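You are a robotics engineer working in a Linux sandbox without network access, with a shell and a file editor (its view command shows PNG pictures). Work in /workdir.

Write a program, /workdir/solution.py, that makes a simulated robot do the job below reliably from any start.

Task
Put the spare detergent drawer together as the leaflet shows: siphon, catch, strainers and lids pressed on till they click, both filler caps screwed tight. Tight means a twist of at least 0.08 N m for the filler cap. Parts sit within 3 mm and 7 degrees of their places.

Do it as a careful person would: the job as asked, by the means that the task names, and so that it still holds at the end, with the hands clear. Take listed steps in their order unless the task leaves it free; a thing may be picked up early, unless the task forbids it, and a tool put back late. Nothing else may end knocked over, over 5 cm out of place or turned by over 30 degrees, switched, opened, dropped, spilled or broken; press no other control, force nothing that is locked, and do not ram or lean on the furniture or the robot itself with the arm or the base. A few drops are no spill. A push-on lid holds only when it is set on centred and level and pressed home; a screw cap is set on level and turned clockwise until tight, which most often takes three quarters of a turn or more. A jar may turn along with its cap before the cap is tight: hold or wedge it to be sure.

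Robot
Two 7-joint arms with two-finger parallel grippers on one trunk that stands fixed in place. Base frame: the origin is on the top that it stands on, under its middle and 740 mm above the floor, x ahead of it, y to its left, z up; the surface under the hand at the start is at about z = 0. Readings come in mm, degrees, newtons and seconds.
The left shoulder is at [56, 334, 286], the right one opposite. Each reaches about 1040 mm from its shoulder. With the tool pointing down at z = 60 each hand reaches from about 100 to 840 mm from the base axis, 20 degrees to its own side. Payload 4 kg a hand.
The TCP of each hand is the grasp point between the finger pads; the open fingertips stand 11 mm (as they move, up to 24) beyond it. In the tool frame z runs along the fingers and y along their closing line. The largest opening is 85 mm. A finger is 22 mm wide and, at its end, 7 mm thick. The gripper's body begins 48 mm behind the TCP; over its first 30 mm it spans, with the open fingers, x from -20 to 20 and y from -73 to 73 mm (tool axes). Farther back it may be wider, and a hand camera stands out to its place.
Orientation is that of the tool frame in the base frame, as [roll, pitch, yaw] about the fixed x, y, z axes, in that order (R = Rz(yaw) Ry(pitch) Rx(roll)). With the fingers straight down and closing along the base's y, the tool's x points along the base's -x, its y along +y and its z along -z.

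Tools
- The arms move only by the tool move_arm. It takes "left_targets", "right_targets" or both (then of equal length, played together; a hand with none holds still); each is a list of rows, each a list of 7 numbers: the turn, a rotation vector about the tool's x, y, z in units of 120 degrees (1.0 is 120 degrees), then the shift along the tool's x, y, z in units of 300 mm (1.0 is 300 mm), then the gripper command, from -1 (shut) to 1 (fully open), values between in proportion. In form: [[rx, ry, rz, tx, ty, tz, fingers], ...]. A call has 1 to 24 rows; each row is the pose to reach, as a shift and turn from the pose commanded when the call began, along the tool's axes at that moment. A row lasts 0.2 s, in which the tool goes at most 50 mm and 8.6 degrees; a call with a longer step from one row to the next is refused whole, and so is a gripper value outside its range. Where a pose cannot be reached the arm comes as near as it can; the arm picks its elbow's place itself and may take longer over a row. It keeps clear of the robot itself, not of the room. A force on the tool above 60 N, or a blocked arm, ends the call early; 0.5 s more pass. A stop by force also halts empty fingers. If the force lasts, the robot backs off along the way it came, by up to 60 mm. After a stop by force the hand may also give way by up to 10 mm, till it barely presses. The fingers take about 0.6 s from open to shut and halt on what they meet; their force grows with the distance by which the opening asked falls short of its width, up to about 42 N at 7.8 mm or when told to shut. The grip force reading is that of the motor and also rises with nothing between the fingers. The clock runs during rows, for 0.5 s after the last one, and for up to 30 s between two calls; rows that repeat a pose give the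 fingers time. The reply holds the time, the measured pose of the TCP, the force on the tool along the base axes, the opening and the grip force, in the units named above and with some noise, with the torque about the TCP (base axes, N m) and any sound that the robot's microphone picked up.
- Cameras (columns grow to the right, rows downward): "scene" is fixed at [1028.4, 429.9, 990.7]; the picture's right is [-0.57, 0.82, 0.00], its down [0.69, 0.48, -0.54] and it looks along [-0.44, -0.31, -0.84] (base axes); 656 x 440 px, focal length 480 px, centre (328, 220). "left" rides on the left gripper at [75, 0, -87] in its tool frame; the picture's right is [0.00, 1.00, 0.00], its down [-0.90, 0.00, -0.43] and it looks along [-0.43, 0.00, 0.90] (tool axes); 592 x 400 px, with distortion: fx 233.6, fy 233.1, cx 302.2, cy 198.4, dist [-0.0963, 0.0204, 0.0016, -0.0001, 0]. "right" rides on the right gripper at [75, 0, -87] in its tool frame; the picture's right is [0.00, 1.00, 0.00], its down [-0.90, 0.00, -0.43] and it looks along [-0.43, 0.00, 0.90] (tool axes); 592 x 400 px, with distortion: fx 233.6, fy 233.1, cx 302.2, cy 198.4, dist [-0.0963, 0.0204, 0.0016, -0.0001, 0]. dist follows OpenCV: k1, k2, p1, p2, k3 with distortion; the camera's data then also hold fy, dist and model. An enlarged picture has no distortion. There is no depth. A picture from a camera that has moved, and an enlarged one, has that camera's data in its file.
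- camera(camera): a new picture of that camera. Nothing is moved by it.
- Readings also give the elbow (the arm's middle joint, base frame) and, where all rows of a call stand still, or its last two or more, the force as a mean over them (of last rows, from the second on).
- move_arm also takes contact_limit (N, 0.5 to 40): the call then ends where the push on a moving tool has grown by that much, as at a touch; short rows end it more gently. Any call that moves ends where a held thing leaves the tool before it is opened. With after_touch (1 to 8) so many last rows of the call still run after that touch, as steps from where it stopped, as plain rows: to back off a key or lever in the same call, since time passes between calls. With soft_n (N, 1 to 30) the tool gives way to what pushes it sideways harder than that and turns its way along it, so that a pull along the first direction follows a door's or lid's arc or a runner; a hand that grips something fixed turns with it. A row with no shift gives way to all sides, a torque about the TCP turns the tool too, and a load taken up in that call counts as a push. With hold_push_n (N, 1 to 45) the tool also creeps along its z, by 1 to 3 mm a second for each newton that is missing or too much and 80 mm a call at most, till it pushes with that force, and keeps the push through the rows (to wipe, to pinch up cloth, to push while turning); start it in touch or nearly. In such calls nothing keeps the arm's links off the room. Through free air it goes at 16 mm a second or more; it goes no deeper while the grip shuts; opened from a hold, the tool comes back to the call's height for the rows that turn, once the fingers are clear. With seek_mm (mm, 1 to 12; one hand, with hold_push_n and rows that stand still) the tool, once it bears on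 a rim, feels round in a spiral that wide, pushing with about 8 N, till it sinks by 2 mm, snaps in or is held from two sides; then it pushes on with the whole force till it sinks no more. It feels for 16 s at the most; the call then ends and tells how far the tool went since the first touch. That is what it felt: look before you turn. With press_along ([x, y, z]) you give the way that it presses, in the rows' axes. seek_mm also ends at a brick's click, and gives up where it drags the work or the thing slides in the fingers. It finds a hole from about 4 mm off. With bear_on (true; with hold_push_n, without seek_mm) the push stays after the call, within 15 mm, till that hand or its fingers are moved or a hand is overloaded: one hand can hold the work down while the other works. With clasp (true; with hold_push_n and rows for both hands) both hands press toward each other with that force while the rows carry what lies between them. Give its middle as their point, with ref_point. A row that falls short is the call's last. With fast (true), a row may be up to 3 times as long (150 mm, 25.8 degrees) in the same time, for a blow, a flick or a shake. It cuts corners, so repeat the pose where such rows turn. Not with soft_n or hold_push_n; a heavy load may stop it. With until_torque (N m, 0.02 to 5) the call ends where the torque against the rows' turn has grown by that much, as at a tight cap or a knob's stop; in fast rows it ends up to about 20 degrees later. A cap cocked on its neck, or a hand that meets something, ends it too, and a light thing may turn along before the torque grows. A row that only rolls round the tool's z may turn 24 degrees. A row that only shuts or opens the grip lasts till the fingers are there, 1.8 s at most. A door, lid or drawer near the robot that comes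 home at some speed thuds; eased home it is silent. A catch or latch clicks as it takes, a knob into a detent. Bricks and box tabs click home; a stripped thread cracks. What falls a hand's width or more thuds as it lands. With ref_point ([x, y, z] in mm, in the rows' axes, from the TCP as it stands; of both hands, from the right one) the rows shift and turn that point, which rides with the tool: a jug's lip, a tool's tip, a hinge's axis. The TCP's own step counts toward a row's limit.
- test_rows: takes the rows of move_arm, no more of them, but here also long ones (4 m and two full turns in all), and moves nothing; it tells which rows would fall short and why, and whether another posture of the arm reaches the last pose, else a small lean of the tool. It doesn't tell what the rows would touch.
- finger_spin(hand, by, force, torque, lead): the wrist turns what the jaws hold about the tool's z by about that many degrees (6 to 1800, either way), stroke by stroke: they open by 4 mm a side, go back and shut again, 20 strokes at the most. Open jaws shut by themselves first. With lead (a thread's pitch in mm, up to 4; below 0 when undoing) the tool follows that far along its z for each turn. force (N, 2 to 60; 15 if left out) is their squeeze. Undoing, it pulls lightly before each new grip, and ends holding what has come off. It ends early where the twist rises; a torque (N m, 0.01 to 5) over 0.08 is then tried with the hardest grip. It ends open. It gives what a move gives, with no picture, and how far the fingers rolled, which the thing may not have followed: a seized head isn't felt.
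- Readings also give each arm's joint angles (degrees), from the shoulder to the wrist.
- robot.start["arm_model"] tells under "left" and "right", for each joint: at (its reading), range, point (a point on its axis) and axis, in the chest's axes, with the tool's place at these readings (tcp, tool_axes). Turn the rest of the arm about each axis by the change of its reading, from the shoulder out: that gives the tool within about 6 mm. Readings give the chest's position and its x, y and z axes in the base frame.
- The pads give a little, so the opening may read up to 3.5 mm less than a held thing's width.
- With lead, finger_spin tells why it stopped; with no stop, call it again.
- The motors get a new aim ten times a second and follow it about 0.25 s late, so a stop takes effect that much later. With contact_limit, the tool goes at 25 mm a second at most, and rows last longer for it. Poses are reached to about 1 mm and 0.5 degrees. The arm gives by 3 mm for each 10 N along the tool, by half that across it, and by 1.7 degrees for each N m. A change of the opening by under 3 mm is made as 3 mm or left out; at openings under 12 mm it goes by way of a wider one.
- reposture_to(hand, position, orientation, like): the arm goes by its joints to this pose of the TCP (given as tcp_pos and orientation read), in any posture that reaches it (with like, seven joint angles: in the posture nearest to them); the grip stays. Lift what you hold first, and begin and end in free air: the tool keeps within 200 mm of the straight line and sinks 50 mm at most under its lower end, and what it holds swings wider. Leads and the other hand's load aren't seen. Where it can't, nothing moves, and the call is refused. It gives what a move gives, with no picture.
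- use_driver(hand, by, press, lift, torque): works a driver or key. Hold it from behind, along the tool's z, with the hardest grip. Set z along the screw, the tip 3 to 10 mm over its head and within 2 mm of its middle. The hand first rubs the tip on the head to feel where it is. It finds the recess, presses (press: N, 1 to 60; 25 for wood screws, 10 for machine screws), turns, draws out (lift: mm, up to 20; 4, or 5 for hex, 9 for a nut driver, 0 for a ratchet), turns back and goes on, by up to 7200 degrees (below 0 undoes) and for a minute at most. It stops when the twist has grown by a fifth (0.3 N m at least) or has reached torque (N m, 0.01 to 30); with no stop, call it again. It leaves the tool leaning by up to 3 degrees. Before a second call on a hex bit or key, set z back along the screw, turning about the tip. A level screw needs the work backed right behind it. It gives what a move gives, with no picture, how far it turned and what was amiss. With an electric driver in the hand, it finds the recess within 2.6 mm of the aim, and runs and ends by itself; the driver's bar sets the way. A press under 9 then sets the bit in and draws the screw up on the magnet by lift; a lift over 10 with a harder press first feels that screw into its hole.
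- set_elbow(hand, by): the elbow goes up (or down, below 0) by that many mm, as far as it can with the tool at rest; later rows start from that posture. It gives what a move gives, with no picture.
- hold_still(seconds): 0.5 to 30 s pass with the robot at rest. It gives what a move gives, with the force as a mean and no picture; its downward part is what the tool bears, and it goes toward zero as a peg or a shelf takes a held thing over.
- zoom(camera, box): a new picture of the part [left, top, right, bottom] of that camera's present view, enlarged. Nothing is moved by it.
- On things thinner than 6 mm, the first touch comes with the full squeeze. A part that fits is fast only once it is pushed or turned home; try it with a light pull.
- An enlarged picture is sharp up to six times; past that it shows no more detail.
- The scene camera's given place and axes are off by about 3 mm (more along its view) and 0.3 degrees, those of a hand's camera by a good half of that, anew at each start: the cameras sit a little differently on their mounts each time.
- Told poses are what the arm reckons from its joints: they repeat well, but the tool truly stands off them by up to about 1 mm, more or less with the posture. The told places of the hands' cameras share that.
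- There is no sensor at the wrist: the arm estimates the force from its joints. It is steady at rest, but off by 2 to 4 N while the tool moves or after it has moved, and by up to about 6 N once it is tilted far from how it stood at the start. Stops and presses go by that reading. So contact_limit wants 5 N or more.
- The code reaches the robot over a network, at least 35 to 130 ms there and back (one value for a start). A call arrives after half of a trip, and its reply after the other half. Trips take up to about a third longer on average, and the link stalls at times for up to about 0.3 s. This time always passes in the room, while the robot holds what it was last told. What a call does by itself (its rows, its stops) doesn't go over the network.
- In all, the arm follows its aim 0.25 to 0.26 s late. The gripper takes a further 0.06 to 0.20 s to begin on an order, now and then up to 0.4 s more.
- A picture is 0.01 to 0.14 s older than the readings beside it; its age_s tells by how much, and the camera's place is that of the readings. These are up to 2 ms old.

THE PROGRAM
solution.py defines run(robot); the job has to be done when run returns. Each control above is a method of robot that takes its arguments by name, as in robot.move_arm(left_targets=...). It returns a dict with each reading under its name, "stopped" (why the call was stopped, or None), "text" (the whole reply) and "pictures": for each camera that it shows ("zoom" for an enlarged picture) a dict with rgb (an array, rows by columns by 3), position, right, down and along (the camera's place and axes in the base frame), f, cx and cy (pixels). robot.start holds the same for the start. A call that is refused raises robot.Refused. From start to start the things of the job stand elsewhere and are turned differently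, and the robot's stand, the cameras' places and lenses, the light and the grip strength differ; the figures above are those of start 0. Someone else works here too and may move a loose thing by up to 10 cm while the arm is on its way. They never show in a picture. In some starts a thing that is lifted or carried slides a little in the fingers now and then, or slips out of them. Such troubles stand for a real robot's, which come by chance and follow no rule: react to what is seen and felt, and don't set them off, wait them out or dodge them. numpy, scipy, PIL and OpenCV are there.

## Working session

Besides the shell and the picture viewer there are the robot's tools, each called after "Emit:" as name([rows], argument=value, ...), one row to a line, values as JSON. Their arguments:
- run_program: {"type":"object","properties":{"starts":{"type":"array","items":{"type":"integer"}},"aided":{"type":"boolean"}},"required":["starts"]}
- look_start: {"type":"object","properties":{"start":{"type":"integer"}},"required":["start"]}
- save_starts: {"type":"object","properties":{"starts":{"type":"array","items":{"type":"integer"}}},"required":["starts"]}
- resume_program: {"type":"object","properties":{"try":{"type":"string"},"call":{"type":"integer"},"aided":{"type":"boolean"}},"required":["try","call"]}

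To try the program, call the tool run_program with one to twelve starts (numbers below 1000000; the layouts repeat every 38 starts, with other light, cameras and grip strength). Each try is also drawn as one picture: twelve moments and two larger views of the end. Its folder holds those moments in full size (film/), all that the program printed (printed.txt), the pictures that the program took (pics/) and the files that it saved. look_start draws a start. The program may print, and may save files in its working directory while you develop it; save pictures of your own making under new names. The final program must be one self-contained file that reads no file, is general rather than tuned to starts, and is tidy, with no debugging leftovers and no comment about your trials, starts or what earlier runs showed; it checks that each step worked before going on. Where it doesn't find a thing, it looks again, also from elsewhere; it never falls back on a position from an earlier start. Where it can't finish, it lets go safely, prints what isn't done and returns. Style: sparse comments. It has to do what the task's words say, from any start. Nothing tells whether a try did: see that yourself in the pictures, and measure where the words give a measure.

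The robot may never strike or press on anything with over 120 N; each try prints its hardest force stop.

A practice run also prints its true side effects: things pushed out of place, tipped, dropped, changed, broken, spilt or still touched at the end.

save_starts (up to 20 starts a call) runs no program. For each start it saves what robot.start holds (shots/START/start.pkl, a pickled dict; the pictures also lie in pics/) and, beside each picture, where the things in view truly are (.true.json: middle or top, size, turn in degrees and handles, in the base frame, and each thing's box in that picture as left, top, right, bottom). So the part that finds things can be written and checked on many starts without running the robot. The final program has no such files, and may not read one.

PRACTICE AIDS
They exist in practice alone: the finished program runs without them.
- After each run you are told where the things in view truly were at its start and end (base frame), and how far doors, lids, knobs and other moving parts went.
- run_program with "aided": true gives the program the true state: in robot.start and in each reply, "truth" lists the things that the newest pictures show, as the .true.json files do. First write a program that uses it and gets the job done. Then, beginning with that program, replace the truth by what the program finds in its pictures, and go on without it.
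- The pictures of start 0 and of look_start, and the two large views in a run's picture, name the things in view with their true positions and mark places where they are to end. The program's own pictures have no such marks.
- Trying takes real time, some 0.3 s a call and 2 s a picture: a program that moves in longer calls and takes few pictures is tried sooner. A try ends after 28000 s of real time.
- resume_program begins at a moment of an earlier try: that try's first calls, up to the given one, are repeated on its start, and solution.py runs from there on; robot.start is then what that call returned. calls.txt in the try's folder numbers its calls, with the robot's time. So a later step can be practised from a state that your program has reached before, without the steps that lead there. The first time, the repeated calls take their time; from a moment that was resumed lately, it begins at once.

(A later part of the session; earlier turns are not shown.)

```bash
cd /workdir && cat src/h_sight.py
```

```text
# ---------------------------------------------------------------- getting about

class Motion:
    def __init__(self, robot):
        self.robot = robot
        self.hands = left, right = Hand(robot, 'left'), Hand(robot, 'right')
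        left.other, right.other = right, left
        self.leaflet, self.tray, self.block, self.parts = the_things()
        self.things = [self.tray, self.block] + self.parts
        self.room = Room(self.hands, self.leaflet, self.things)

    def rise(self, hand, height=TRAVEL):
        lift = height - lowest(hand.boxes().at(hand.T))[0]
        goal = shifted(hand.aim, lift * Z)
        if lift > 2 and (reply := hand.feel(goal))['stopped']:
            hand.expect(reply, goal)

    def travel(self, hand, T, q, then=None):
        """Go through free air to a tool pose; the other arm makes way for it and for the pose that follows."""
        room, q = self.room, hand.arm.follow(q, T, 6)[0]
        if np.abs(q - hand.q).max() < 6 and hand.is_at(T, 25):
            return hand.move(T)
        ends = q if then is None else np.r_[q, hand.arm.follow(q, then, 6)[0]]
        meeting = hand.other.load is not None
        free = meeting or hand.body(ends).gap(room.other_arm(hand, 25)).min() > 15
        way = room.route(hand, q[0]) if free else None
        for entangled in (False, True):
            if way is None and entangled:
                self.make_way(hand, room.other_arm(hand, 0))
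            if way is None and not meeting:
                self.make_way(hand.other, hand.body(np.r_[np.linspace(hand.q, q[0], 4)[1:3], ends]).flat())
            if way is None and (entangled or not meeting):
                way = room.route(hand, q[0])
        if way is None:
            hand.missed.append(T)
            raise Trouble(f'the {hand.name} hand has no free way')
        try:
            for posture in way:
                hand.swing(posture)
        except Trouble:
            hand.missed.append(T)
            raise

    def make_way(self, hand, avoid):
        for refuge in self.room.refuges(hand, avoid)[:5]:
            way = self.room.route(hand, refuge)
            if way is not None:
                for posture in way:
                    hand.swing(posture)
                return


# ---------------------------------------------------------------- finding and measuring

def levelled(T):
    return pose(turn(Z, np.degrees(np.arctan2(T[1, 0], T[0, 0]))), np.r_[T[:2, 3], 0])


def around(shape, T, margin):
    return apply(T, shape.middle + CORNERS * ((shape.high - shape.low) / 2 + margin))


class Sight(Motion):
    SHARP = 0.48  # the score of edges that show a known thing even in a shadow

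    def measure(self, thing, views, prior, start=None, **options):
        """Fit a thing's shape to some views, the other known things being in the way."""
        start = thing.T if start is None else start
        found = fit(thing.shape, start, views, prior, thing.kind.tint, self.room.screens([thing]), **options)
        if thing.kind.turns > 4:
            middle = apply(found.T, thing.shape.middle)
            R = aligned(start[:3, 2], found.T[:3, 2]) @ start[:3, :3]
            found.T = pose(R, middle - R @ thing.shape.middle)
        return found

    def is_reversed(self, thing, found, views):
        """Whether a thing's mouth is not at the end where a fit has it."""
        if thing.kind.mouth is None or found.score < 0.3:
            return False
        own, other = (hollowness(thing.kind, T, views[0], self.room.screens([thing]), facing)
                      for T, facing in ((found.T, 0.45), (found.T @ thing.kind.flip, 0.3)))
        return own < 0.1 or other > (0.25 if thing.tumbled else 0.35)

    def settled(self, thing, T, eye):
        """The nearest way to lie on the table, or on what is underneath, in the same line of sight."""
        middle, turns = apply(T, thing.shape.middle), (T @ thing.kind.symmetries)[:, :3, :3]
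        rest, R = max(itertools.product(thing.kind.rests, turns), key=lambda pair: pair[0][2, :3] @ pair[1][2])
        R = aligned(R @ rest[2, :3], Z) @ R
        levels = np.arange(0, max(lowest(thing.shape.boxes.at(T))[0], 0) + 6, 0.25)
        column = balls(middle * (1, 1, 0) + levels[:, None, None] * Z, 0)
        inside = column.gap(self.room.obstacles(thing, clutter=False)) < 0
        height = levels[inside].max(initial=0) + apply(rest, thing.shape.middle)[2]
        return pose(R, middle + (height - middle[2]) * (eye - middle) / (eye - middle)[2] - R @ thing.shape.middle)

    def locate(self, thing, views, start, doubt, **options):
        """Fit a thing that lies near a pose; one that has tumbled may also lean on other things."""
        shift, measure = doubt * probe_depth(thing.kind), functools.partial(self.measure, thing, views, **options)
        flat = spread((shift, shift, 0.2), (0.2, 0.2, 50 * shift / thing.shape.reach))
        fits = [measure(flat, start)]
        if not thing.tumbled:
            return fits[0]
        fits += [measure(spread((shift, shift, lean), 1.5 * lean), start) for lean in (2, 9)]
        fits.sort(key=lambda found: -found.score)
        lying = measure(flat, self.settled(thing, fits[0].T, views[0].eye))
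        for found in fits:
            boxes = thing.shape.boxes.at(found.T)
            leans = -8 < boxes.gap(self.room.obstacles(thing))[0] < 3
            alike = (np.abs(found.T - lying.T)[2] < (0.15, 0.15, 0.15, 5)).all()
            if lowest(boxes)[0] > -5 and found.score > lying.score + 0.08 + 0.1 * alike + 0.15 * (not leans):
                return found
        return lying

    def identify(self, thing, views, start, doubt=1.3, **options):
        """Measure a thing that lies near a pose, and rate the result by edges and colour."""
        found = self.locate(thing, views, start, doubt, **options)
        if self.is_reversed(thing, found, views):
            found = self.locate(thing, views, found.T @ thing.kind.flip, 0.6, **options)
            found.score *= 0.5 if self.is_reversed(thing, found, views) else 1
        return self.rated(thing, found, views)

    def rated(self, thing, found, views):
        found.worth = found.score * stands_out(thing.kind, found.T, views, self.room.screens([thing]))
        return found

    def reconsider(self, thing, found, view):
        """Try a tumbled thing rolled about its long axis, in all the views that have shown it there."""
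        middle, axis = apply(found.T, thing.shape.middle), (thing.shape.high - thing.shape.low).argmax()
        earlier = [(seen, T) for seen, T in thing.glimpses
                   if np.linalg.norm(apply(T, thing.shape.middle) - middle) < thing.shape.reach][-2:]
        views, options = [view] + [seen for seen, _ in earlier], {'wobble': 0.7 * bool(earlier)}
        rolls = range(0, 360, 360 if axis == 2 and thing.kind.turns > 4 else 30)
        starts = [twisted(found.T, np.r_[0, 0, 0, np.radians(roll) * found.T[:3, axis]], middle) for roll in rolls]
        shift = probe_depth(thing.kind)
        fits = [self.rated(thing, self.measure(thing, views, spread((shift, shift, 9), 10), T, **options), views)
                for T in starts + [T for _, T in earlier]]
        fits.sort(key=lambda other: -other.worth)
        best = max((self.identify(thing, views, T, 0.6, **options) for T in (found.T, fits[0].T, fits[:2][-1].T)),
                   key=lambda other: other.worth)
        return best if best.worth > 0.6 * found.worth else found

    def remeasure(self, thing, view):
        """Measure the things next to a tumbled one, which it may have knocked aside."""
        for other in self.things:
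            if other.known and other.base is None and not other.tumbled:
                group, shape = self.built() if other is self.tray else ([other], other.shape)
                if thing.shape.boxes.at(thing.T).gap(shape.boxes.at(other.T), 30.0)[0] < 30:
                    stayed, *moved = (fit(shape, other.T, [view], spread((by, by, 0), (0, 0, 40 * by / shape.reach)),
                                          None, self.room.screens(group)) for by in (0.7, 4, 12))
                    best = max(moved, key=lambda found: found.score)
                    if best.seen > 0.3 and best.score > max(stayed.score + 0.12, 0.45):
                        other.put(best.T)

    def calibrate(self, hand):
        """Find how the camera sits on its mount from where it sees the open finger pads."""
        pads = pad_shape(85)
        views = [hand.look(apply(hand.T, solid.points * (1.3, 1, 1) + 3 * s * Y))
                 for solid, s in zip(pads.solids, (1, -1))]
        links = Shape([block(30, (44 * s, 63 * s), (-50, -28)) for s in (1, -1)], step=20)
        for view in views:
            view.blockers = [(links, hand.T)]
        found = max((fit(pads, hand.T @ pose(p=(x, 0, z)), views, spread(1.5, 0.1))
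                     for x in (-2, 2) for z in (-5, -2.5, 0, 2.5, 5)), key=lambda found: found.score)
        hand.calibrated = found.score > 0.7
        if hand.calibrated:
            hand.mount = inverse(views[0].told) @ hand.T @ inverse(found.T) @ views[0].T

    def overview(self):
        """Whole pictures from all three cameras."""
        height, width = self.robot.start['pictures']['scene']['rgb'].shape[:2]
        picture = self.robot.zoom(camera='scene', box=[0, 0, width, height])['pictures']['zoom']
        arms = [piece for hand in self.hands for piece in hand.blockers()]
        scene = View(picture, blockers=arms, balance=table_balance(View(picture, blockers=arms)))
        return [hand.look() for hand in self.hands] + [scene]

    def find_large(self):
        views = self.overview()
        for thing in (self.leaflet, self.tray):
            if not thing.known:
                masks = [uncovered(view, self.room.screens()) for view in views]
                guesses = sightings(thing.kind, views, masks, most=12)
                fits = [self.identify(thing, views, T, wobble=3.0) for T in guesses]
                best = max((found for found in fits if found.score > 0.43), key=lambda found: found.worth, default=None)
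                if best is None or best.worth < LIKELY:
                    return
                thing.put(best.T)
                thing.trust = 1.0
                self.room.take_in(thing)

    def check_ends(self, views):
        """Settle which way round the tray stands by its fittings alone."""
        tray, prior = self.tray, spread((3, 3, 0), (0, 0, 1.5))
        ways = [self.measure(tray, views, prior, tray.T @ pose(turn(Z, angle)), wobble=1.0).T for angle in (0, 180)]
        screens = self.room.screens([tray])
        fits = [fit(tray_fittings(), T, views, spread(0.3), None, screens + [(tray.shape, T)], 1.0) for T in ways]
        tray.put(ways[np.argmax([found.score for found in fits])])

    def guesses(self, thing, whole, mask):
        """Poses at which a view may show a thing; one that has tumbled may lie in any way, and on other things."""
        if not thing.tumbled:
            return sightings(thing.kind, [whole], [mask])
        unlike = [t for t in self.things if t.kind.tint is not thing.kind.tint and t is not self.block]
        mask = uncovered(whole, self.room.screens(unlike))
        spot = functools.partial(sightings, thing.kind, [whole], [mask], len(thing.kind.rests))
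        raised, others = [T for level in (25, 45, 66) for T in spot(4, level)], self.room.obstacles(clutter=False)
        return spot(10) + [T for T in raised if thing.shape.boxes.at(T).gap(others)[0] < 12]

    def scan(self, hand, whole, things):
        """Find things in a hand's view, the large ones first; those that were known are found anew or lost."""
        close_up = functools.cache(lambda x, y, z, size: hand.look(np.array([x, y, z]) + CORNERS * (size, size, 20)))
        for group in ([t for t in things if t.shape.reach > 60], [t for t in things if t.shape.reach <= 60]):
            former = [(thing, thing.T, thing.trust) for thing in group if thing.known]
            guesses = [(thing, twisted(T, np.r_[0, 0, 0, 0, 0, angle], thing.middle))
                       for thing, T, _ in former for angle in (0, np.pi)]
            for thing in group:
                thing.forget()
            mask = uncovered(whole, self.room.screens()) if group else None
            for thing in {thing.kind: thing for thing in group}.values():
                guesses += [(thing, T) for T in self.guesses(thing, whole, mask)]
            fits = []
            for thing, T in guesses:
                centre = np.round(apply(T, thing.shape.middle) / 20) * 20
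                view = close_up(*centre, 50 if thing.shape.reach <= 60 else 110)
                fits.append((self.identify(thing, [view], T), thing.kind, view))
            for found, kind, view in sorted(fits, key=lambda entry: -entry[0].worth * entry[0].seen ** 0.5):
                thing = next((t for t in group if t.kind is kind and not t.known), None)
                if thing and thing.tumbled and found.worth > LIKELY:
                    found = self.reconsider(thing, found, view)
                knocked = thing and thing.tumbled and found.worth > SURE
                shoved = [t for t in self.things if knocked and t.kind.tint is not kind.tint]
                overlap = -kind.shape.boxes.at(found.T).gap(self.room.obstacles(*shoved, clutter=False))[0]
                before = sum(trust for old, T, trust in former if old.kind is kind
                             and np.linalg.norm(apply(T, kind.shape.middle) - apply(found.T, kind.shape.middle)) < 8)
                if thing and overlap < 8 and (found.worth > LIKELY or before > SURE and found.score > self.SHARP):
                    thing.put(found.T)
                    thing.trust = before + found.worth
                    self.room.take_in(thing)
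                    if thing.tumbled:
                        thing.glimpses.append((view, found.T))
                        self.remeasure(thing, whole)

    def lookout(self, spots, weights, heights):
        """The free hand, tool pose and posture that bring most of some weighted spots into view."""
        room, random, choices = self.room, np.random.default_rng(int(weights.sum() * 1e3)), []
        for hand in (hand for hand in self.hands if hand.load is None):
            count = 400
            tools = np.tile(np.eye(4), (count, 1, 1))
            tools[:, :3, :3] = Rotation.from_euler('xyz', random.uniform((160, -20, 0), (200, 20, 360), (count, 3)),
                                                   degrees=True).as_matrix()
            tools[:, :2, 3] = spots[random.choice(len(spots), count, p=weights / weights.sum()), :2]
            tools[:, :3, 3] += np.c_[random.normal(0, 150, (count, 2)), random.uniform(*heights, count)]
            gripper = hand.boxes().at(tools)
            cost, q = room.postures(hand, tools)
            cost[np.minimum(gripper.gap(room.tall()), room.wall_gap(gripper, False)) < 18] = np.inf
            view, screens = View(hand.lens), room.screens()
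            for k in np.flatnonzero(cost < 4)[:25]:
                view.T, view.blockers = tools[k] @ CAMERA, hand.blockers(q[k]) + hand.other.blockers()
                gain = weights @ self.in_sight(view, spots, screens)
                choices.append((gain / (8 + cost[k] + np.abs(q[k] - hand.q).max() / 25), hand, tools[k], q[k]))
        if not choices:
            raise Trouble('there is no place to look from')
        return max(choices, key=lambda choice: choice[0])[1:]

    def in_sight(self, view, spots, screens):
        """How well a view shows each spot, from 0 to 1."""
        seen = view.sees(spots, screens) & view.inside(view.project(spots), 25)
        return seen * np.clip((SIGHT - np.linalg.norm(spots - view.eye, axis=1)) / 250, 0, 1)

    def search(self, wanted, centre, radius, heights, views):
        """Look from one new place after another, adding to the views so far, until the wanted things are found."""
        spots = table_grid(40) + 10 * Z
        weights = 1 / (1 + (np.linalg.norm(spots - centre, axis=1) / radius) ** 4)
        weights *= np.min([np.linalg.norm(spots - hand.arm.shoulder, axis=1) for hand in self.hands], 0) < 1050
        for attempt in range(16):
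            if all(thing.trust > SURE for thing in wanted):
                break
            screens = self.room.screens()
            unseen = weights * np.prod([1 - 0.8 * self.in_sight(view, spots, screens) for view in views], 0)
            unseen *= 1 if any(not thing.known for thing in wanted) else 0.01
            for thing in (t for t in wanted if t.known and t.trust <= SURE):
                unseen += 2 * (np.linalg.norm((spots - thing.middle)[:, :2], axis=1) < thing.shape.reach + 40)
            hand, T, q = self.lookout(spots, unseen * (1 + 1e-3 * attempt), heights)
            try:
                self.travel(hand, T, q)
            except Trouble:
                continue
            views.append(self.look_round(hand))
            for thing in wanted:
                if thing.tumbled and thing.trust < SURE - 0.025 * attempt:
                    thing.forget()
                thing.tumbled |= attempt > 6 and not thing.known
        if not all(thing.known for thing in wanted):
            raise Trouble('not found: ' + ', '.join(thing.name for thing in wanted if not thing.known))

    def look_round(self, hand):
        if not hand.calibrated and hand.opening > 84:
            self.calibrate(hand)
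        view = hand.look()
        if not self.tray.known:
            self.find_large()
        else:
            doubtful = [t for t in self.things if t.known and t.trust <= SURE and t.base is None
                        and self.in_sight(view, around(t.shape, t.T, 0), self.room.screens([t])).mean() > 0.3]
            self.scan(hand, view, [t for t in self.things if not t.known] + doubtful)
        return view

    def survey(self):
        """Find everything on the table."""
        for hand in self.hands:
            hand.set_fingers(85)
            hand.feel(shifted(hand.T, max(420 - hand.T[2, 3], 0) * Z))
            hand.balance = table_balance(hand.look())
            self.calibrate(hand)
        self.find_large()
        self.search([self.tray], np.mean([hand.T[:3, 3] for hand in self.hands], 0) * (1, 1, 0), 450, (330, 440), [])
        views = [self.look_round(hand) for hand in self.hands]
        with contextlib.suppress(Trouble):  # what is missing is looked for again when it is needed
            self.search(self.parts, self.tray.middle, 450, (330, 440), views)
        self.check_ends(views)
        for view in views:
            self.note_clutter(view)
        for a, b in itertools.combinations(self.parts, 2):
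            if a.kind is b.kind and a.known and b.known and (a.middle - b.middle) @ (a.home - b.home)[:3, 3] < 0:
                a.local, b.local = b.local, a.local

    def note_clutter(self, view):
        """Keep clear of whatever else is brightly coloured; wood and floor tiles are not."""
        spots = table_grid(25) + 20 * Z
        pixels = view.project(spots)
        mask = cv2.erode(uncovered(view, self.room.screens()).astype(np.float32), np.ones((13, 13)))
        gaudy = (chroma(view.colours(pixels, 2.5))[1] > 0.25) & (sample(mask, pixels) > 0.5)
        gaudy &= (self.in_sight(view, spots, ()) > 0) & (balls(spots[:, None], 0).gap(self.room.obstacles(), 40.0) > 25)
        if gaudy.any():
            self.room.clutter.append(balls(spots[gaudy], 24))

    def check_load(self, hand):
        """See how the held part sits in the fingers: as it was taken, unless it has clearly slid."""
        part, axes = hand.load, hand.T[:3, :3]
        views, start = [hand.look(around(part.shape, part.T, 10))], hand.T @ part.gripped
        firm = spread((1.2, 0.3, 0.15), (0.5, 1.2, 0.5), axes @ np.c_[np.cross(Y, part.sure), Y, part.sure])
        found = self.measure(part, views, firm, start)
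        fall = unit(-Z + axes[:, 1] * axes[2, 1])
        for doubt, good in ((1, 0.85), (3, 0.5)):
            if found.score < good:
                prior = np.c_[spread((doubt, 0.3, doubt), (1, 8 * doubt, 1), axes), np.r_[4 * fall, 0, 0, 0]]
                slid = self.measure(part, views, prior, start)
                if slid.score > found.score + (0.03 if part.mishaps else 0.12):
                    found, part.gripped = slid, inverse(hand.T) @ slid.T
        if found.score < 0.3:
            raise Trouble(f'the {part.name} does not sit in the fingers as it should')
        self.note_hold(part, found, views)

    def note_hold(self, part, found, views):
        part.put(found.T, part.base)
        if self.is_reversed(part, found, views):
            part.put(self.measure(part, views, spread(0.5, 0.3), found.T @ part.kind.flip).T, part.base)
            part.gripped = part.local
            raise Trouble(f'the {part.name} is the other way round')

    def built(self):
        """The things that make up the drawer so far, and their shape in the tray's frame."""
        built = [t for t in self.things if t.fast or t is self.tray]
        return built, Shape.joined([(t.shape, (inverse(self.tray.T) @ t.T)[:3, 3]) for t in built])

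    def check_drawer(self, hand, part):
        """Measure the drawer as far as it is built, and then what the part goes on."""
        tray, parent, mouth = self.tray, part.parent, part.home[:3, 3] + part.entry * Z
        views = [hand.look(mouth + CORNERS * (size, size, 10)) for size in (110, 45)]
        built, drawer = self.built()
        screens, best = self.room.screens(built), Fit(tray.T)
        for shift, swing in ((1.5, 0.7), (8, 5)):
            prior = spread((shift, shift, 0.5), (0.15, 0.15, swing))
            found = fit(drawer, levelled(tray.T), views, prior, white if len(built) < 4 else None, screens)
            best = found if found.score > best.score + 0.05 else best
            if best.score > 0.55:
                break
        if best.score < 0.35:
            views, prior = self.overview(), spread((12, 12, 0), (0, 0, 8))
            starts = [shifted(tray.T, step) for step in table_grid(35, (-105, 106), (-105, 106))]
            fits = [fit(drawer, levelled(T), views, prior, None, screens, wobble=3.0) for T in starts]
            tray.put(max(fits, key=lambda found: found.score).T)
            raise Trouble('the drawer is not where it was')
        tray.put(best.T)
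        if parent is not tray:
            found = self.measure(parent, views, spread((0.5, 0.5, 0.1), (0, 0, 0.2)))
            if found.score > 0.5:
                tray.put(found.T @ inverse(parent.T) @ tray.T)
```

```bash
cd /workdir && cat src/b_parts.py
```

```text
# ---------------------------------------------------------------- the gripper and the things (mm)

def fingertip(opening):
    """How far the fingertips stand beyond the TCP."""
    return np.sqrt(57.5 ** 2 - (opening / 2 - 5.7) ** 2) - 33


def pad_spans(opening, play=0.0):
    tip = fingertip(opening)
    return [(22, (s * opening / 2, s * (opening / 2 + play + thick)), (tip - 38, tip - short))
            for s in (1, -1) for thick, short in ((7, 0), (13.5, 6.5))]


@functools.cache
def finger_shape(opening):
    """What the gripper hides from a camera."""
    tip, y = fingertip(opening), opening / 2
    outline = [(y, tip - 36), (y + 15, tip - 36), (y + 35, tip - 44), (min(y, 8), -58), (73, -70), (73, -97), (8, -97)]
    links = [Solid([(x, s * y, z) for x in (-19, 19) for y, z in outline]) for s in (1, -1)]
    return Shape([block(*span) for span in pad_spans(opening)] + links + [block(46, 70, (-100, -47))], step=20)


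@functools.cache
def limb_shape(length):
    return Shape([lathe([(60, -45), (104, -15), (104, length + 15), (60, length + 45)])], step=200)


@functools.cache
def gripper_boxes(opening, play=PLAY):
    """The room that the gripper needs while it opens from a hold, with a safety margin."""
    tip, wide = fingertip(opening), opening + 2 * play
    spans = pad_spans(opening, play) + [
        (31, wide + 30, (tip - 44, tip - 36)), (36, wide + 66, (tip - 56, tip - 43)),
        (40, min(146, wide + 90), (tip - 72, tip - 56)), (40, 146, (-97, tip - 72)), (76, 84, (-185, -78)),
        ((37, 99), 30, (-125, -81)), ((-57, -30), 36, (-119, -80)), ((33, 80), 92, (-162, -141))]
    return Boxes(*zip(*(block(*span).box for span in spans)), [0.8] * 4 + [1.5, 2, 3, 4, 3, 5, 4, 5])


def pad_shape(opening):
    """The two finger pads, to find the camera's place by."""
    tip, bend = fingertip(opening), np.radians(np.linspace(0, 90, 5))
    outline = np.r_[np.c_[6.2 + 4.7 * np.cos(bend), tip - 4.7 + 4.7 * np.sin(bend)], [[10.9, tip - 37.2]]]
    pads = [Solid([(u * x, s * (opening / 2 + y), z) for x, z in outline for u in (1, -1) for y in (0, 6.6)])
            for s in (1, -1)]
    seams = [(np.array([(10.9, s * (opening / 2 + 1.5), tip - z) for z in (4.7, 37.2)]), X) for s in (1, -1)]
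    return Shape(pads, seams, 1)


def holds(shape, zone, across, up, floors, places=(0,), cost=0.0, steepest=60, yaws=(0,)):
    """Grasps that close across a zone, leaning from the up direction, the pads' lowest corner on a floor."""
    low, high = np.array([(-s / 2, s / 2) if np.isscalar(s) else s for s in zone], float).T
    side, middle, width = np.cross(up, across), (low + high) / 2, (high - low) @ np.abs(across)
    grid = np.array(list(itertools.product(*(np.arange(a, b + 0.1) if not n else [(a + b) / 2]
                                             for a, b, n in zip(low, high, across)))))
    offsets = np.array([0, -2, 2, -4, 4, -6, 6, -8, 8, -10, 10])
    for place, floor, angle, way in itertools.product(places, floors, range(-steepest, steepest + 1, 15), (1, -1)):
        ahead = turn(across, angle) @ -up
        R = np.c_[np.cross(way * across, ahead), way * across, ahead]
        tips = middle + (place + offsets[:, None]) * side + (floor + 11 * abs(ahead @ side) - middle @ up) * up
        tools = np.array([pose(R, tip - fingertip(width) * ahead) for tip in tips])
        costs = np.where(gripper_boxes(width + 2).at(tools).gap(shape.boxes) > 0, 0.04 * np.abs(offsets), np.inf)
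        for k, tip in enumerate(tips):
            pad = (grid - tip) @ R
            pad = pad[(np.abs(pad[:, 0]) < 9.6) & (pad[:, 2] < -1) & (pad[:, 2] > -36)]
            span = np.linalg.norm(np.ptp(pad, axis=0)) if len(pad) else 0
            costs[k] += 30 / span if span > 5 else np.inf
        if np.isfinite(costs.min()):
            for yaw in yaws:
                yield pose(turn(Z, yaw)) @ tools[costs.argmin()], width, cost + costs.min() + 0.02 * abs(place)


def chroma(rgb):
    logs = np.log(np.asarray(rgb, np.float32) + 6)
    return logs[..., 0] - logs[..., 1], logs[..., 2] - logs[..., 1]


def hue(angle, full, width):
    """How much pixels, balanced so that the table is grey 100, look like a colour (0 to 1)."""
    c, s = np.float32(np.cos(np.radians(angle))), np.float32(np.sin(np.radians(angle)))

    def likeness(rgb):
        a, b = chroma(rgb)
        along, aside = a * c + b * s, b * c - a * s
        return np.clip(along / full, 0, 1) * np.exp(-(aside / (0.04 + width * np.abs(along))) ** 2)
    return likeness


def pale(bright, warm):
    """Likewise for things that are brighter and warmer than the table but have no colour."""
    def likeness(rgb):
        a, b = chroma(rgb)
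        level = np.log(np.asarray(rgb, np.float32).mean(-1) / 100 + 0.01)
        return np.maximum(np.minimum(bright * level + warm * (a - b), 2.5 - np.hypot(a, b) / 0.1), -0.5)
    return likeness


blue, pink, orange, tan = hue(146, 0.45, 0.25), hue(10, 0.3, 0.3), hue(-54, 0.65, 0.3), hue(-64, 0.4, 0.2)
green, pale_green = hue(217, 0.45, 0.2), hue(236, 0.18, 0.25)
white, paper, cream = pale(0.8, 1.5), pale(0.8, 1.6), pale(0.15, 5)


class Grasps:
    """Tool poses in a thing's frame, with their widths and costs."""

    def __init__(self, rows):
        self.poses, self.widths, self.costs = (np.array(column) for column in zip(*rows))


class Kind:
    """A sort of thing: shape, colour, symmetry about z, ways to lie (the usual one first) and grasps.

    A thing that is open at one end has a mouth: points on its rim, and as many inside it.
    """

    def __init__(self, shape, tint, turns=1, downs=(-Z,), zones=(), coloured=None, mouth=None, waist=None):
        self.shape, self.tint, self.turns, self.coloured = shape, tint, turns, coloured or shape
        self.mouth = mouth and np.stack(mouth, 1)
        self.flip = twisted(np.eye(4), np.r_[0, 0, 0, np.pi * Y], waist * Z if waist else shape.middle)
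        self.symmetries = np.array([pose(turn(Z, 360 * k / turns)) for k in range(turns)])
        self.rests = [pose(aligned(unit(np.array(down, float)), -Z)) for down in downs]
        for rest in self.rests:
            rest[:2, 3] = -apply(rest, shape.middle)[:2]
            rest[2, 3] = max(solid.radius - apply(rest, solid.points)[:, 2].min() for solid in shape.solids)
        self.zones = zones

    def grasps(self):
        return Grasps(row for zone in self.zones for row in holds(self.shape, *zone))


def peg(x, y, top, tip, at=(0, 0)):
    return Solid(np.vstack([oblong(x, y, top, at), oblong(x, y, tip + 2, at), oblong(x - 2.4, y - 2.4, tip, at)]))


@functools.cache
def tray_fittings():
    """What tells one end of the tray from the other."""
    solids = [block((29, 83), (44.5, 47.5), (1, 45)), block(24, (80, 99), (1, 45)),
              lathe([(10, 1), (10, 36.5), (7, 38)], (56.25, 72.25))]
    solids += [block((46 * s, 64 * s), (-116, -99), (0, 40)) for s in (1, -1)]
    holes = [oblong(12.8, 8.8, 45, (0, 89))] + [oblong(9.1, 9.1, 40, (55 * s, -108.1)) for s in (1, -1)]
    return Shape(solids, [(hole, Z) for hole in holes])


def tray_kind():
    solids = [block(170, 200, (0, 3.8))] + tray_fittings().solids
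    for s in (1, -1):
        solids += [block((85 * s, 82 * s), 200, (0, 45)), block(170, (100 * s, 97 * s), (0, 45)),
                   block((27.5 * s, 30.5 * s), 198, (1, 45))]
        solids += [block((23.6 * s, 29 * s), y, (1, 43)) for y in ((-15.4, -12.6), (-7.4, -4.6))]
    return Kind(Shape(solids, tray_fittings().marks), cream)


def flap_kind():
    shape = Shape([block(38, 22, (0, 4), 1), block(54, 4, (0.5, 40), 0.5), block(24, 12, (40, 64), 1.5)], step=2)
    faces, sides = (22, 12, (41, 63)), (24, 10, (41, 63))
    return Kind(shape, blue, 2, (-Z, (0, -12, 1)), [(faces, Y, Z, (44,)), (sides, X, Z, (44,), (0,), 0.3),
                                                    (sides, X, Y, (-4.5,), (0,), 0.5)])


def catch_kind():
    shape = Shape([block(26, 18, (0, 16), 3), peg(12, 8, 1, -16)], step=1.5)
    long_way, short_way, stem = (26, 12, (3, 13)), (20, 18, (3, 13)), (12, 8, (-15, -3))
    return Kind(shape, orange, 2, (-Y, -X, Z, (0, -3, -1), (-2, 0, -1)), [
        (long_way, X, Z, (1.8,)), (short_way, Y, Z, (1.8,), (0,), 0.3),
        (long_way, X, Y, (-7.5,)), ((8, 8, (-16, 16)), Z, Y, (-7.5,), (0,), 2),
        (short_way, Y, X, (-9,)), (long_way, X, -Z, (-14,)),
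        (stem, X, Y, (-7.5,), (4.5,), 0.5, 30), (stem, Y, X, (-9,), (-4.5,), 1, 0), (stem, X, -Z, (3,), (0,), 0, 0)])


def tube_kind(diameter, length, tint, bands=()):
    profile = [(diameter, 0), (diameter, length - 2), (diameter - 4, length)]
    marks = [(circle(diameter, z), None) for z in bands] + [(circle(diameter / 2 - 0.7, 0), -Z)]
    ends = None
    if bands:
        ends = Shape([lathe([profile[0], (diameter, bands[0])]), lathe([(diameter, bands[1])] + profile[1:])])
    line, table = (diameter, 0, (0, length - 2)), 1.5 - diameter / 2
    zones = [(line, X, Z, (length - 17, length - 23), (0,), 0, 30), (line, X, -Z, (-17,), (0,), 0, 30),
             (line, X, Y, (table,), (8 - length / 2, 0, length / 2 - 9)),
             ((12, 12, (0, length)), Z, Y, (table,), (0,), 2)]
    mouth = circle(0.75 * diameter, 0), circle(0.2 * diameter, 0)
    return Kind(Shape([lathe(profile)], marks, 1.5), tint, 24, (-Y, -Z, Z), zones, ends, mouth)


def tank_kind(length, tint):
    solids = [block(48, length - 2, (0, 3)), lathe([(8, 2), (8, 15.5), (6, 16.5)])]
    for s in (1, -1):
        solids += [block((25 * s, 22 * s), length - 2, (0, 60), 1.2),
                   block(48, (s * length / 2, s * (length / 2 - 3)), (0, 60), 1.2)]
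    sides, places = (50, 110, (0, 60)), (0, -length / 5, length / 5)
    zones = [(sides, X, Z, (44,), places, 0, 45), (sides, X, -Z, (-18,), places, 0, 30),
             (((22, 25), 110, (0, 60)), Z, X, (8,), places, 1, 30)]
    mouth = [[(s * x, y, 60) for s in (1, -1) for y in np.linspace(-0.45, 0.45, 20) * length] for x in (23.2, 14)]
    return Kind(Shape(solids), tint, 2, (-Z, -X, Z), zones, mouth=mouth)


def lid_kind(length, tint):
    plug = np.vstack([oblong(43, length - 7, 7), oblong(43, length - 7, 2), oblong(39, length - 7, 0)])
    top = np.vstack([oblong(48.4 - a, length - 1.6 - b, z) for a, b in ((0, 6), (2, 2), (6, 0)) for z in (7.3, 9.7)])
    shape = Shape([Solid(top, 0.8), Solid(plug), lathe([(24, 8), (24, 21.3), (22, 22.5)])], [(circle(18, 22.5), Z)])
    neck, plate, places = (0, 24, (11, 21)), (50, 130, (7, 10)), (0, -45, 45)
    zones = [(neck, Y, Z, (12,), (0,), 0, 45), (neck, Y, Z, (12,), (0,), 0.7, 45, (45, 90, 135)),
             (plate, X, Z, (1.5,), places, 3), (plate, X, -Z, (-15,), places, 1, 30),
             (((8, 21), 130, (0, 10.5)), Z, X, (10,), places[1:], 5, 30)]
    return Kind(shape, tint, 2, (-Z, Z, (-6, 0, 7)), zones, mouth=(circle(20.5, 22.5), circle(9, 22.5)), waist=8.5)


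def cap_kind():
    shape = Shape([lathe([(34, 0), (34, 12.8), (31.4, 16)])], [(circle(24.3, 0), -Z)], 2)
    line = (35, 0, (0, 14))
    zones = [(line, X, Z, (1.8,)), (line, X, -Z, (-14.2,)), (line, X, Y, (-9,))]
    return Kind(shape, white, 24, (-Z, Z, -Y), zones, mouth=(circle(29, 0), circle(20, 0)))


def front_kind():
    solids = [block(180, (-12, 0), (0, 74), 2), block(112, (-26, -9), (0, 12), 2)]
    for x in (55, -55):
        solids += [block((x - 8, x + 8), (-2, 14), (39, 46), 0.8), peg(8, 8, 41, 18.3, (x, 9.3))]
    edges = (120, (-10, -2), (0, 74))
    return Kind(Shape(solids), pale_green, 1, (-Z, (0, -62, 14), (0, 22, -1)), [
        ((130, (-12, 0), (20, 72)), Y, Z, (48,), (0, -30, 30)),
        (edges, Z, Y, (-11, -7), (0, -28, 28), 2, 30), (edges, Z, -Y, (-4,), (0, -28, 28), 2, 30)])


def leaflet_kind():
    lean = turn(X, 63.1)
    panel = Solid(block(420, 297, 2).points @ lean.T + (0, -29.3, 133), axes=lean)
    prop = Solid([(x, y, z) for x in (-205, 205) for y, z in ((-94, 0), (96, 0), (-26, 130))], axes=lean)
    return Kind(Shape([panel, prop], step=8), paper, coloured=Shape([panel], step=8))


def block_kind():
    return Kind(Shape([block(40, 40, (0, 18))], step=2), tan, 4)


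LIKELY, SURE = 0.2, 0.4  # the worth of a sighting that counts, and of those that settle where a thing is


class Thing:
    """A thing in the room. Its pose is kept relative to what bears it: a hand, another thing or the table.

    A part goes entry mm deep into its seat on its parent, and finds the way in from play mm aside.
    """

    def __init__(self, name, kind, parent=None, seat=(0, 0, 0), entry=0.0, play=(0, 0), joint='loose'):
        self.name, self.kind, self.shape = name, kind, kind.shape
        self.parent, self.seat, self.entry, self.play, self.joint = parent, pose(p=seat), entry, play, joint
        self.base = self.local = self.gripped = self.sure = self.last_seen = None
        self.fast, self.tumbled, self.trust, self.mishaps = False, False, 0.0, 0
        self.glimpses = []  # views of it since it last moved, each with the place where it was seen

    @property
    def T(self):
        return self.local if self.base is None else self.base.T @ self.local

    @property
    def known(self):
        return self.local is not None

    @property
    def middle(self):
        return apply(self.T, self.shape.middle)

    @property
    def home(self):
        """Where the thing belongs in the finished drawer."""
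        return self.T if self.parent is None else self.parent.home @ self.seat

    @property
    def offset(self):
        """Where the part's foot is, seen from its seat."""
        return (inverse(self.home) @ self.T)[:3, 3]

    def put(self, T, base=None):
        self.base, self.local = base, T if base is None else inverse(base.T) @ T

    def forget(self):
        if self.known and (self.trust > SURE or self.last_seen is None):
            self.last_seen = self.middle
        self.base = self.local = None
        self.fast, self.trust = False, 0.0


def the_things():
    """The leaflet, the tray, the wooden block and the parts in the leaflet's order."""
    tray, strainer, cap = Thing('tray', tray_kind()), tube_kind(18, 48, white, (8, 34)), cap_kind()
    sides = (('detergent', 192, blue, (-56.25, 0, 3.8)), ('softener', 140, pink, (56.25, -26.25, 3.8)))
    tanks = [Thing(f'{name} tank', tank_kind(length, tint), tray, seat, 41.2, (0.7, 0.7))
             for name, length, tint, seat in sides]
    lids = [Thing(f'{name} lid', lid_kind(length, tint), tank, (0, 0, 53.5), 6.5, (1.2, 0.5), 'click')
            for (name, length, tint, _), tank in zip(sides, tanks)]
    return Thing('leaflet', leaflet_kind()), tray, Thing('block', block_kind()), [
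        Thing('powder flap', flap_kind(), tray, (0, -10, 3.8), 41.2, (0.5, 0.6)),
        Thing('release catch', catch_kind(), tray, (0, 89, 45), 16, (0.9, 0.8), 'click'),
        Thing('siphon cap', tube_kind(22, 60, green), tray, (56.25, 72.25, 6.2), 31.8, (1.2, 1.2), 'click'),
        *tanks,
        *(Thing(f'strainer of the {tank.name}', strainer, tank, (0, 0, 4.4), 12.1, (1.0, 1.0), 'click')
          for tank in tanks),
        *lids,
        *(Thing(f'filler cap of the {lid.name}', cap, lid, (0, 0, 12.6), 9.9, (0.9, 0.9), 'screw') for lid in lids),
        Thing('drawer front', front_kind(), tray, (0, -117.4, 1), 20.7, (1.0, 0.8))]
```

```bash
cd /workdir && cat src/e_hand.py; cat dev/e19.py dev/e20.py dev/e21.py dev/e9.py; cat dev/build.py
```

```text
# ---------------------------------------------------------------- one hand of the robot

CAMERA = pose(np.c_[Y, turn(Y, -25.5) @ -X, turn(Y, -25.5) @ Z], (75, 0, -87))


class Trouble(Exception):
    """A step did not go as planned."""


class Refusal(Trouble):
    """The robot would not make a move."""


class Hand:
    def __init__(self, robot, name):
        start = robot.start
        self.robot, self.name, self.other = robot, name, None
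        self.arm = Arm(start['arm_model'][name], pose(np.array(start['chest axes']).T, start['chest position']))
        self.lens = start['pictures'][name]
        self.mount, self.balance = np.eye(4), np.ones(3)
        self.load, self.held_width = None, 0.0
        self.fingers, self.clicks, self.calibrated = 1.0, 0, False
        self.missed = []  # poses that the hand has failed to reach
        self.read(start)
        self.aim = self.T

    def read(self, reply):
        angles, position, self.q, self.force, self.moment = (
            np.array(reply[f'{self.name}_{key}'], float)
            for key in ('orientation', 'tcp_pos', 'joint angles', 'force', 'moment'))
        self.opening = float(reply[f'{self.name}_opening'])
        self.T = pose(Rotation.from_euler('xyz', angles, degrees=True).as_matrix(), position)

    def call(self, tool, aim=None, **arguments):
        """Run a tool of the robot and keep track of the pose that it is commanded to."""
        try:
            reply = getattr(self.robot, tool)(**arguments)
        except self.robot.Refused as refusal:
            raise Refusal(f'{tool} was refused: {refusal}')
        self.read(reply)
        self.other.read(reply)
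        heard = str(reply.get('heard'))
        self.clicks += ('snap' in heard or 'click' in heard) - ('pop' in heard)
        self.aim = aim if aim is not None and not reply['stopped'] and self.is_at(aim, 1.5) else self.T
        self.check_hold()
        self.other.check_hold()
        return reply

    def check_hold(self):
        if self.load and self.opening < self.held_width - 5:
            part, self.load = self.load, None
            if part.base is self:
                part.forget()
            raise Trouble(f'the {part.name} has slipped from the {self.name} hand')

    def is_at(self, T, slack):
        return np.linalg.norm(T[:3, 3] - self.T[:3, 3]) < slack and angle_between(T, self.T) < slack

    def rows(self, T, step=40.0, stay=0):
        change = inverse(self.aim) @ T
        swing = Rotation.from_matrix(change[:3, :3]).as_rotvec(degrees=True)
        count = int(max(np.linalg.norm(change[:3, 3]) / step, np.linalg.norm(swing) / 7)) + 1
        shares = np.minimum(np.arange(1, min(count + stay, 24) + 1) / min(count, 24), 1)
        return [[*map(float, share * np.r_[swing / 120, change[:3, 3] / 300]), self.fingers] for share in shares]

    def feel(self, T, step=40.0, stay=0, **options):
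        """A straight move that may end early."""
        return self.call('move_arm', T, **{f'{self.name}_targets': self.rows(T, step, stay)}, **options)

    def move(self, T, step=40.0, **options):
        reply = self.feel(T, step, **options)
        if not reply['stopped'] and not self.is_at(T, 2):
            reply = self.feel(T, step, **options)
        self.expect(reply, T)

    def approach(self, T):
        """A move toward or among things, which ends if it meets one."""
        self.move(T, 20, contact_limit=18)

    def push(self, force, rows=7, roll=0.0, aside=0.0):
        """Press straight down with a force, perhaps rolling or shifting; the hand then still presses."""
        targets = self.rows(shifted(self.aim @ pose(turn(Z, roll)), aside), stay=rows - 1)
        return self.call('move_arm', **{f'{self.name}_targets': targets},
                         hold_push_n=force, press_along=(-self.T[2, :3]).tolist())

    def expect(self, reply, T):
        if reply['stopped'] or not self.is_at(T, 4):
            self.missed.append(T)
            raise Trouble(f'the {self.name} hand did not arrive: {reply["stopped"] or "out of reach"}')

    def set_fingers(self, opening):
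        self.fingers = float(np.clip(opening / 42.5 - 1, -1, 1))

    def grip(self, opening):
        self.set_fingers(opening)
        return self.feel(self.aim)

    def swing(self, goal, splits=5):
        """Go to a posture on a straight line in joint space, in pieces that the robot accepts."""
        shares = np.linspace(0, 1, 9)[:, None]
        path = self.q + shares * (goal - self.q)
        tools = self.arm.forward(path)[2]
        places = tools[:, :3, 3]
        bow = np.linalg.norm(places - places[0] - shares * (places[-1] - places[0]), axis=1).max()
        angles = Rotation.from_matrix(tools[-1, :3, :3]).as_euler('xyz', degrees=True)
        reply = None
        if bow < 150 and places[:, 2].min() > places[[0, -1], 2].min() - 30:
            with contextlib.suppress(Refusal):
                reply = self.call('reposture_to', tools[-1], hand=self.name, position=places[-1].tolist(),
                                  orientation=angles.tolist(), like=goal.tolist())
        if reply:
            self.expect(reply, tools[-1])
        elif splits and np.abs(goal - self.q).max() > 15:
            self.swing(path[4], splits - 1)
            self.swing(goal, splits - 1)
        else:
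            self.move(tools[-1])

    def boxes(self):
        """The gripper and its load, in the tool frame."""
        gripper = gripper_boxes(int(min(max(self.opening, 0), 85)))
        return gripper + self.load.shape.boxes.at(self.load.local, 2) if self.load else gripper

    def body(self, q):
        links, T = self.arm.links(q)
        return links + self.boxes().at(T)

    def blockers(self, q=None):
        """The shapes and poses of what the arm hides from a camera."""
        points, _, tools = self.arm.forward(self.q if q is None else q)
        T = self.T if q is None else tools[0]
        joints = [points[0, 1] * (1, 1, 0), *points[0, [1, 3, 5]], apply(T, -160 * Z)]
        limbs = [(limb_shape(round(np.linalg.norm(b - a), -1)), pose(aligned(Z, unit(b - a)), a))
                 for a, b in zip(joints, joints[1:])]
        return [(finger_shape(int(np.clip(self.opening, 0, 85))), T)] + limbs

    def look(self, points=None):
        """A picture from the hand's camera, enlarged round some points or whole."""
        size = np.array(self.lens['rgb'].shape[1::-1], float)
        low, high = np.zeros(2), size
        if points is not None:
            local = apply(inverse(self.T @ CAMERA @ self.mount), points)
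            flat = np.clip(local[:, :2] / np.maximum(local[:, 2:], 1), -1.4, 1.4)
            r2 = (flat ** 2).sum(1, keepdims=True)
            bent = flat * (1 + self.lens['dist'][0] * r2 + self.lens['dist'][1] * r2 ** 2)
            pixels = np.clip(bent * self.lens['f'] + (self.lens['cx'], self.lens['cy']), 0, size)
            half = size / 2 * max((np.ptp(pixels, axis=0) / size).max(), 1 / 6)
            middle = np.clip((pixels.min(0) + pixels.max(0)) / 2, half, size - half)
            low, high = middle - half, middle + half
        picture = self.robot.zoom(camera=self.name, box=np.r_[low, high].round(1).tolist())['pictures']['zoom']
        view = View(picture, self.mount, balance=self.balance)
        self.T = view.told @ inverse(CAMERA)
        view.blockers = self.blockers() + self.other.blockers()
        return view
# resume a clean try after a drop, with the state of another try of the same start
def run(robot):
    now=robot.start; job=restore(robot,STATE); _T[0]=now.get('time',0); _CALLS[0]=CALL
    for h in job.hands: h.read(now); h.aim=h.T; h.set_fingers(h.opening if h.opening<84 else 85)
    p=next(p for p in job.parts if not p.fast)
    for h in job.hands: h.load=None
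    p.forget(); p.last_seen=job.hands[HAND].T[:3,3]
    try: job.recover(p); job.bring(p); print('OK',p.name)
    except Exception: log(traceback.format_exc()[-700:]); print('FAIL')
    pickle.dump(_ALL,open('truth.pkl','wb'))
# normal run with the truth logged (aided); ends after the part LAST
_sg=Spy.__getattr__; _ALL={}
def sg(self,name):
    f=_sg(self,name)
    def g(**k):
        r=f(**k)
        if r.get('truth') and name=='zoom': _ALL[_CALLS[0]]=r['truth']
        return r
    return g
Spy.__getattr__=sg
def truth_near(p,at):
    key=p.name.split(' of ')[0].replace(' lid',' tank lid')
    for n in sorted(_ALL)[::-1][:30]:
        c=[t for t in _ALL[n] if t['name']==key and np.linalg.norm(np.array(t['centre'])-at)<(400 if ' of ' not in p.name else 120)]
        if c: return min(c,key=lambda t:np.linalg.norm(np.array(t['centre'])-at))
_take=Job.take
def take(self,p,leg):
    if p.tumbled:
        t=truth_near(p,p.middle); log('  LIES',p.name[:12],p.middle,'tilt %.0f'%np.degrees(np.arccos(np.clip(p.T[2,2],-1,1))),'TRUE',t and (t['centre'],t['tilt'],t['foot_top_z']))
    return _take(self,p,leg)
Job.take=take

LAST=None; _MAXT=1e9
_rec=Job.recover
def recover(self,p):
    if _T[0]>_MAXT: raise KeyError('time')
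    return _rec(self,p)
Job.recover=recover
# stress: every part is let fall once, near its seat or over a tank or another thing
_rng=np.random.default_rng(); _DROPPED=set(); _P=1.0
_ins=Job.insert
def insert(self,p,give):
    hand=p.base
    if p not in _DROPPED and _rng.uniform()<_P:
        _DROPPED.add(p)
        def tool(h=0.): return shifted(p.home@give.turn[0],h*Z)@inverse(p.local)
        self.travel(hand,tool(give.rise[0]),give.q[0],tool())
        to=(self.tray.middle-p.middle)*(1,1,0)*_rng.uniform(0,1.3)+np.r_[_rng.normal(0,35,2),_rng.uniform(0,40)]
        T=shifted(hand.aim@pose(turn(Z,_rng.normal(0,12))@turn(Y,_rng.normal(0,6))),to)
        q,ok=hand.arm.follow(hand.q,T[None],6)
        if not ok[0] or self.room.gap(hand,q,self.room.tall()+self.room.other_arm(hand,10))[0]<5: T=hand.aim
        rows=self.hands[0].__class__.rows(hand,T,25,2); k=max(len(rows)-4,0)
        for r in rows[k:]: r[6]=min((hand.opening+8)/42.5-1,1)
        log('DROP',p.name,'from',p.middle,'by',to)
        hand.call('move_arm',**{hand.name+'_targets':rows}); hand.feel(hand.T)
        raise Trouble('still held')
    return _ins(self,p,give)
Job.insert=insert
_T0=[0]; _rec2=Job.recover; _take2=Job.take; _sea=Job.search
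def _limit(f):
    def g(self,*a):
        if _T[0]-_T0[0]>520: raise TimeoutError('time')
        return f(self,*a)
    return g
Job.take=_limit(Job.take); Job.search=_limit(Job.search); Job.work_free=_limit(Job.work_free)
def run(robot):
    job=Job(robot); res=''
    try:
        job.survey()
        for p in job.parts:
            _T0[0]=_T[0]
            if p.parent is not job.tray and not p.parent.fast: res+='-'; continue
            try: job.bring(p); res+='+'
            except (Trouble,TimeoutError) as e:
                t=truth_near(p,p.middle if p.known else p.last_seen); res+='F'
                log('FAIL',p.name,e,'TRUE',t and (t['centre'],t['tilt'],t['foot_top_z'])); job.withdraw()
                if 'tank' in p.name and ' of ' not in p.name or res.count('F')>1: break
    except Exception: log(traceback.format_exc()[-900:]); print('CRASH')
    pickle.dump(_ALL,open('truth.pkl','wb')); log('cpu',time.process_time()); print(res)
def _guard(name):
    f=getattr(Job,name)
    def g(self,*a):
        try: return f(self,*a)
        except Trouble: raise
        except Exception: log(traceback.format_exc()[-1200:]); print('CRASH'); raise
    setattr(Job,name,g)
for _n in('survey','bring','withdraw'): _guard(_n)
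_run=run
def run(robot):
    _run(robot); log('cpu',time.process_time())
import glob,sys,base64
src=''.join(open(f).read() for f in sorted(glob.glob('/workdir/src/*.py')))
for f in sys.argv[1:]:
    src+='\n'+(f'STATE={base64.b64encode(open(f,"rb").read())!r}\n' if f.endswith('.pkl') else open(f).read())
open('/workdir/solution.py','w').write(src); compile(src,'s','exec')
```

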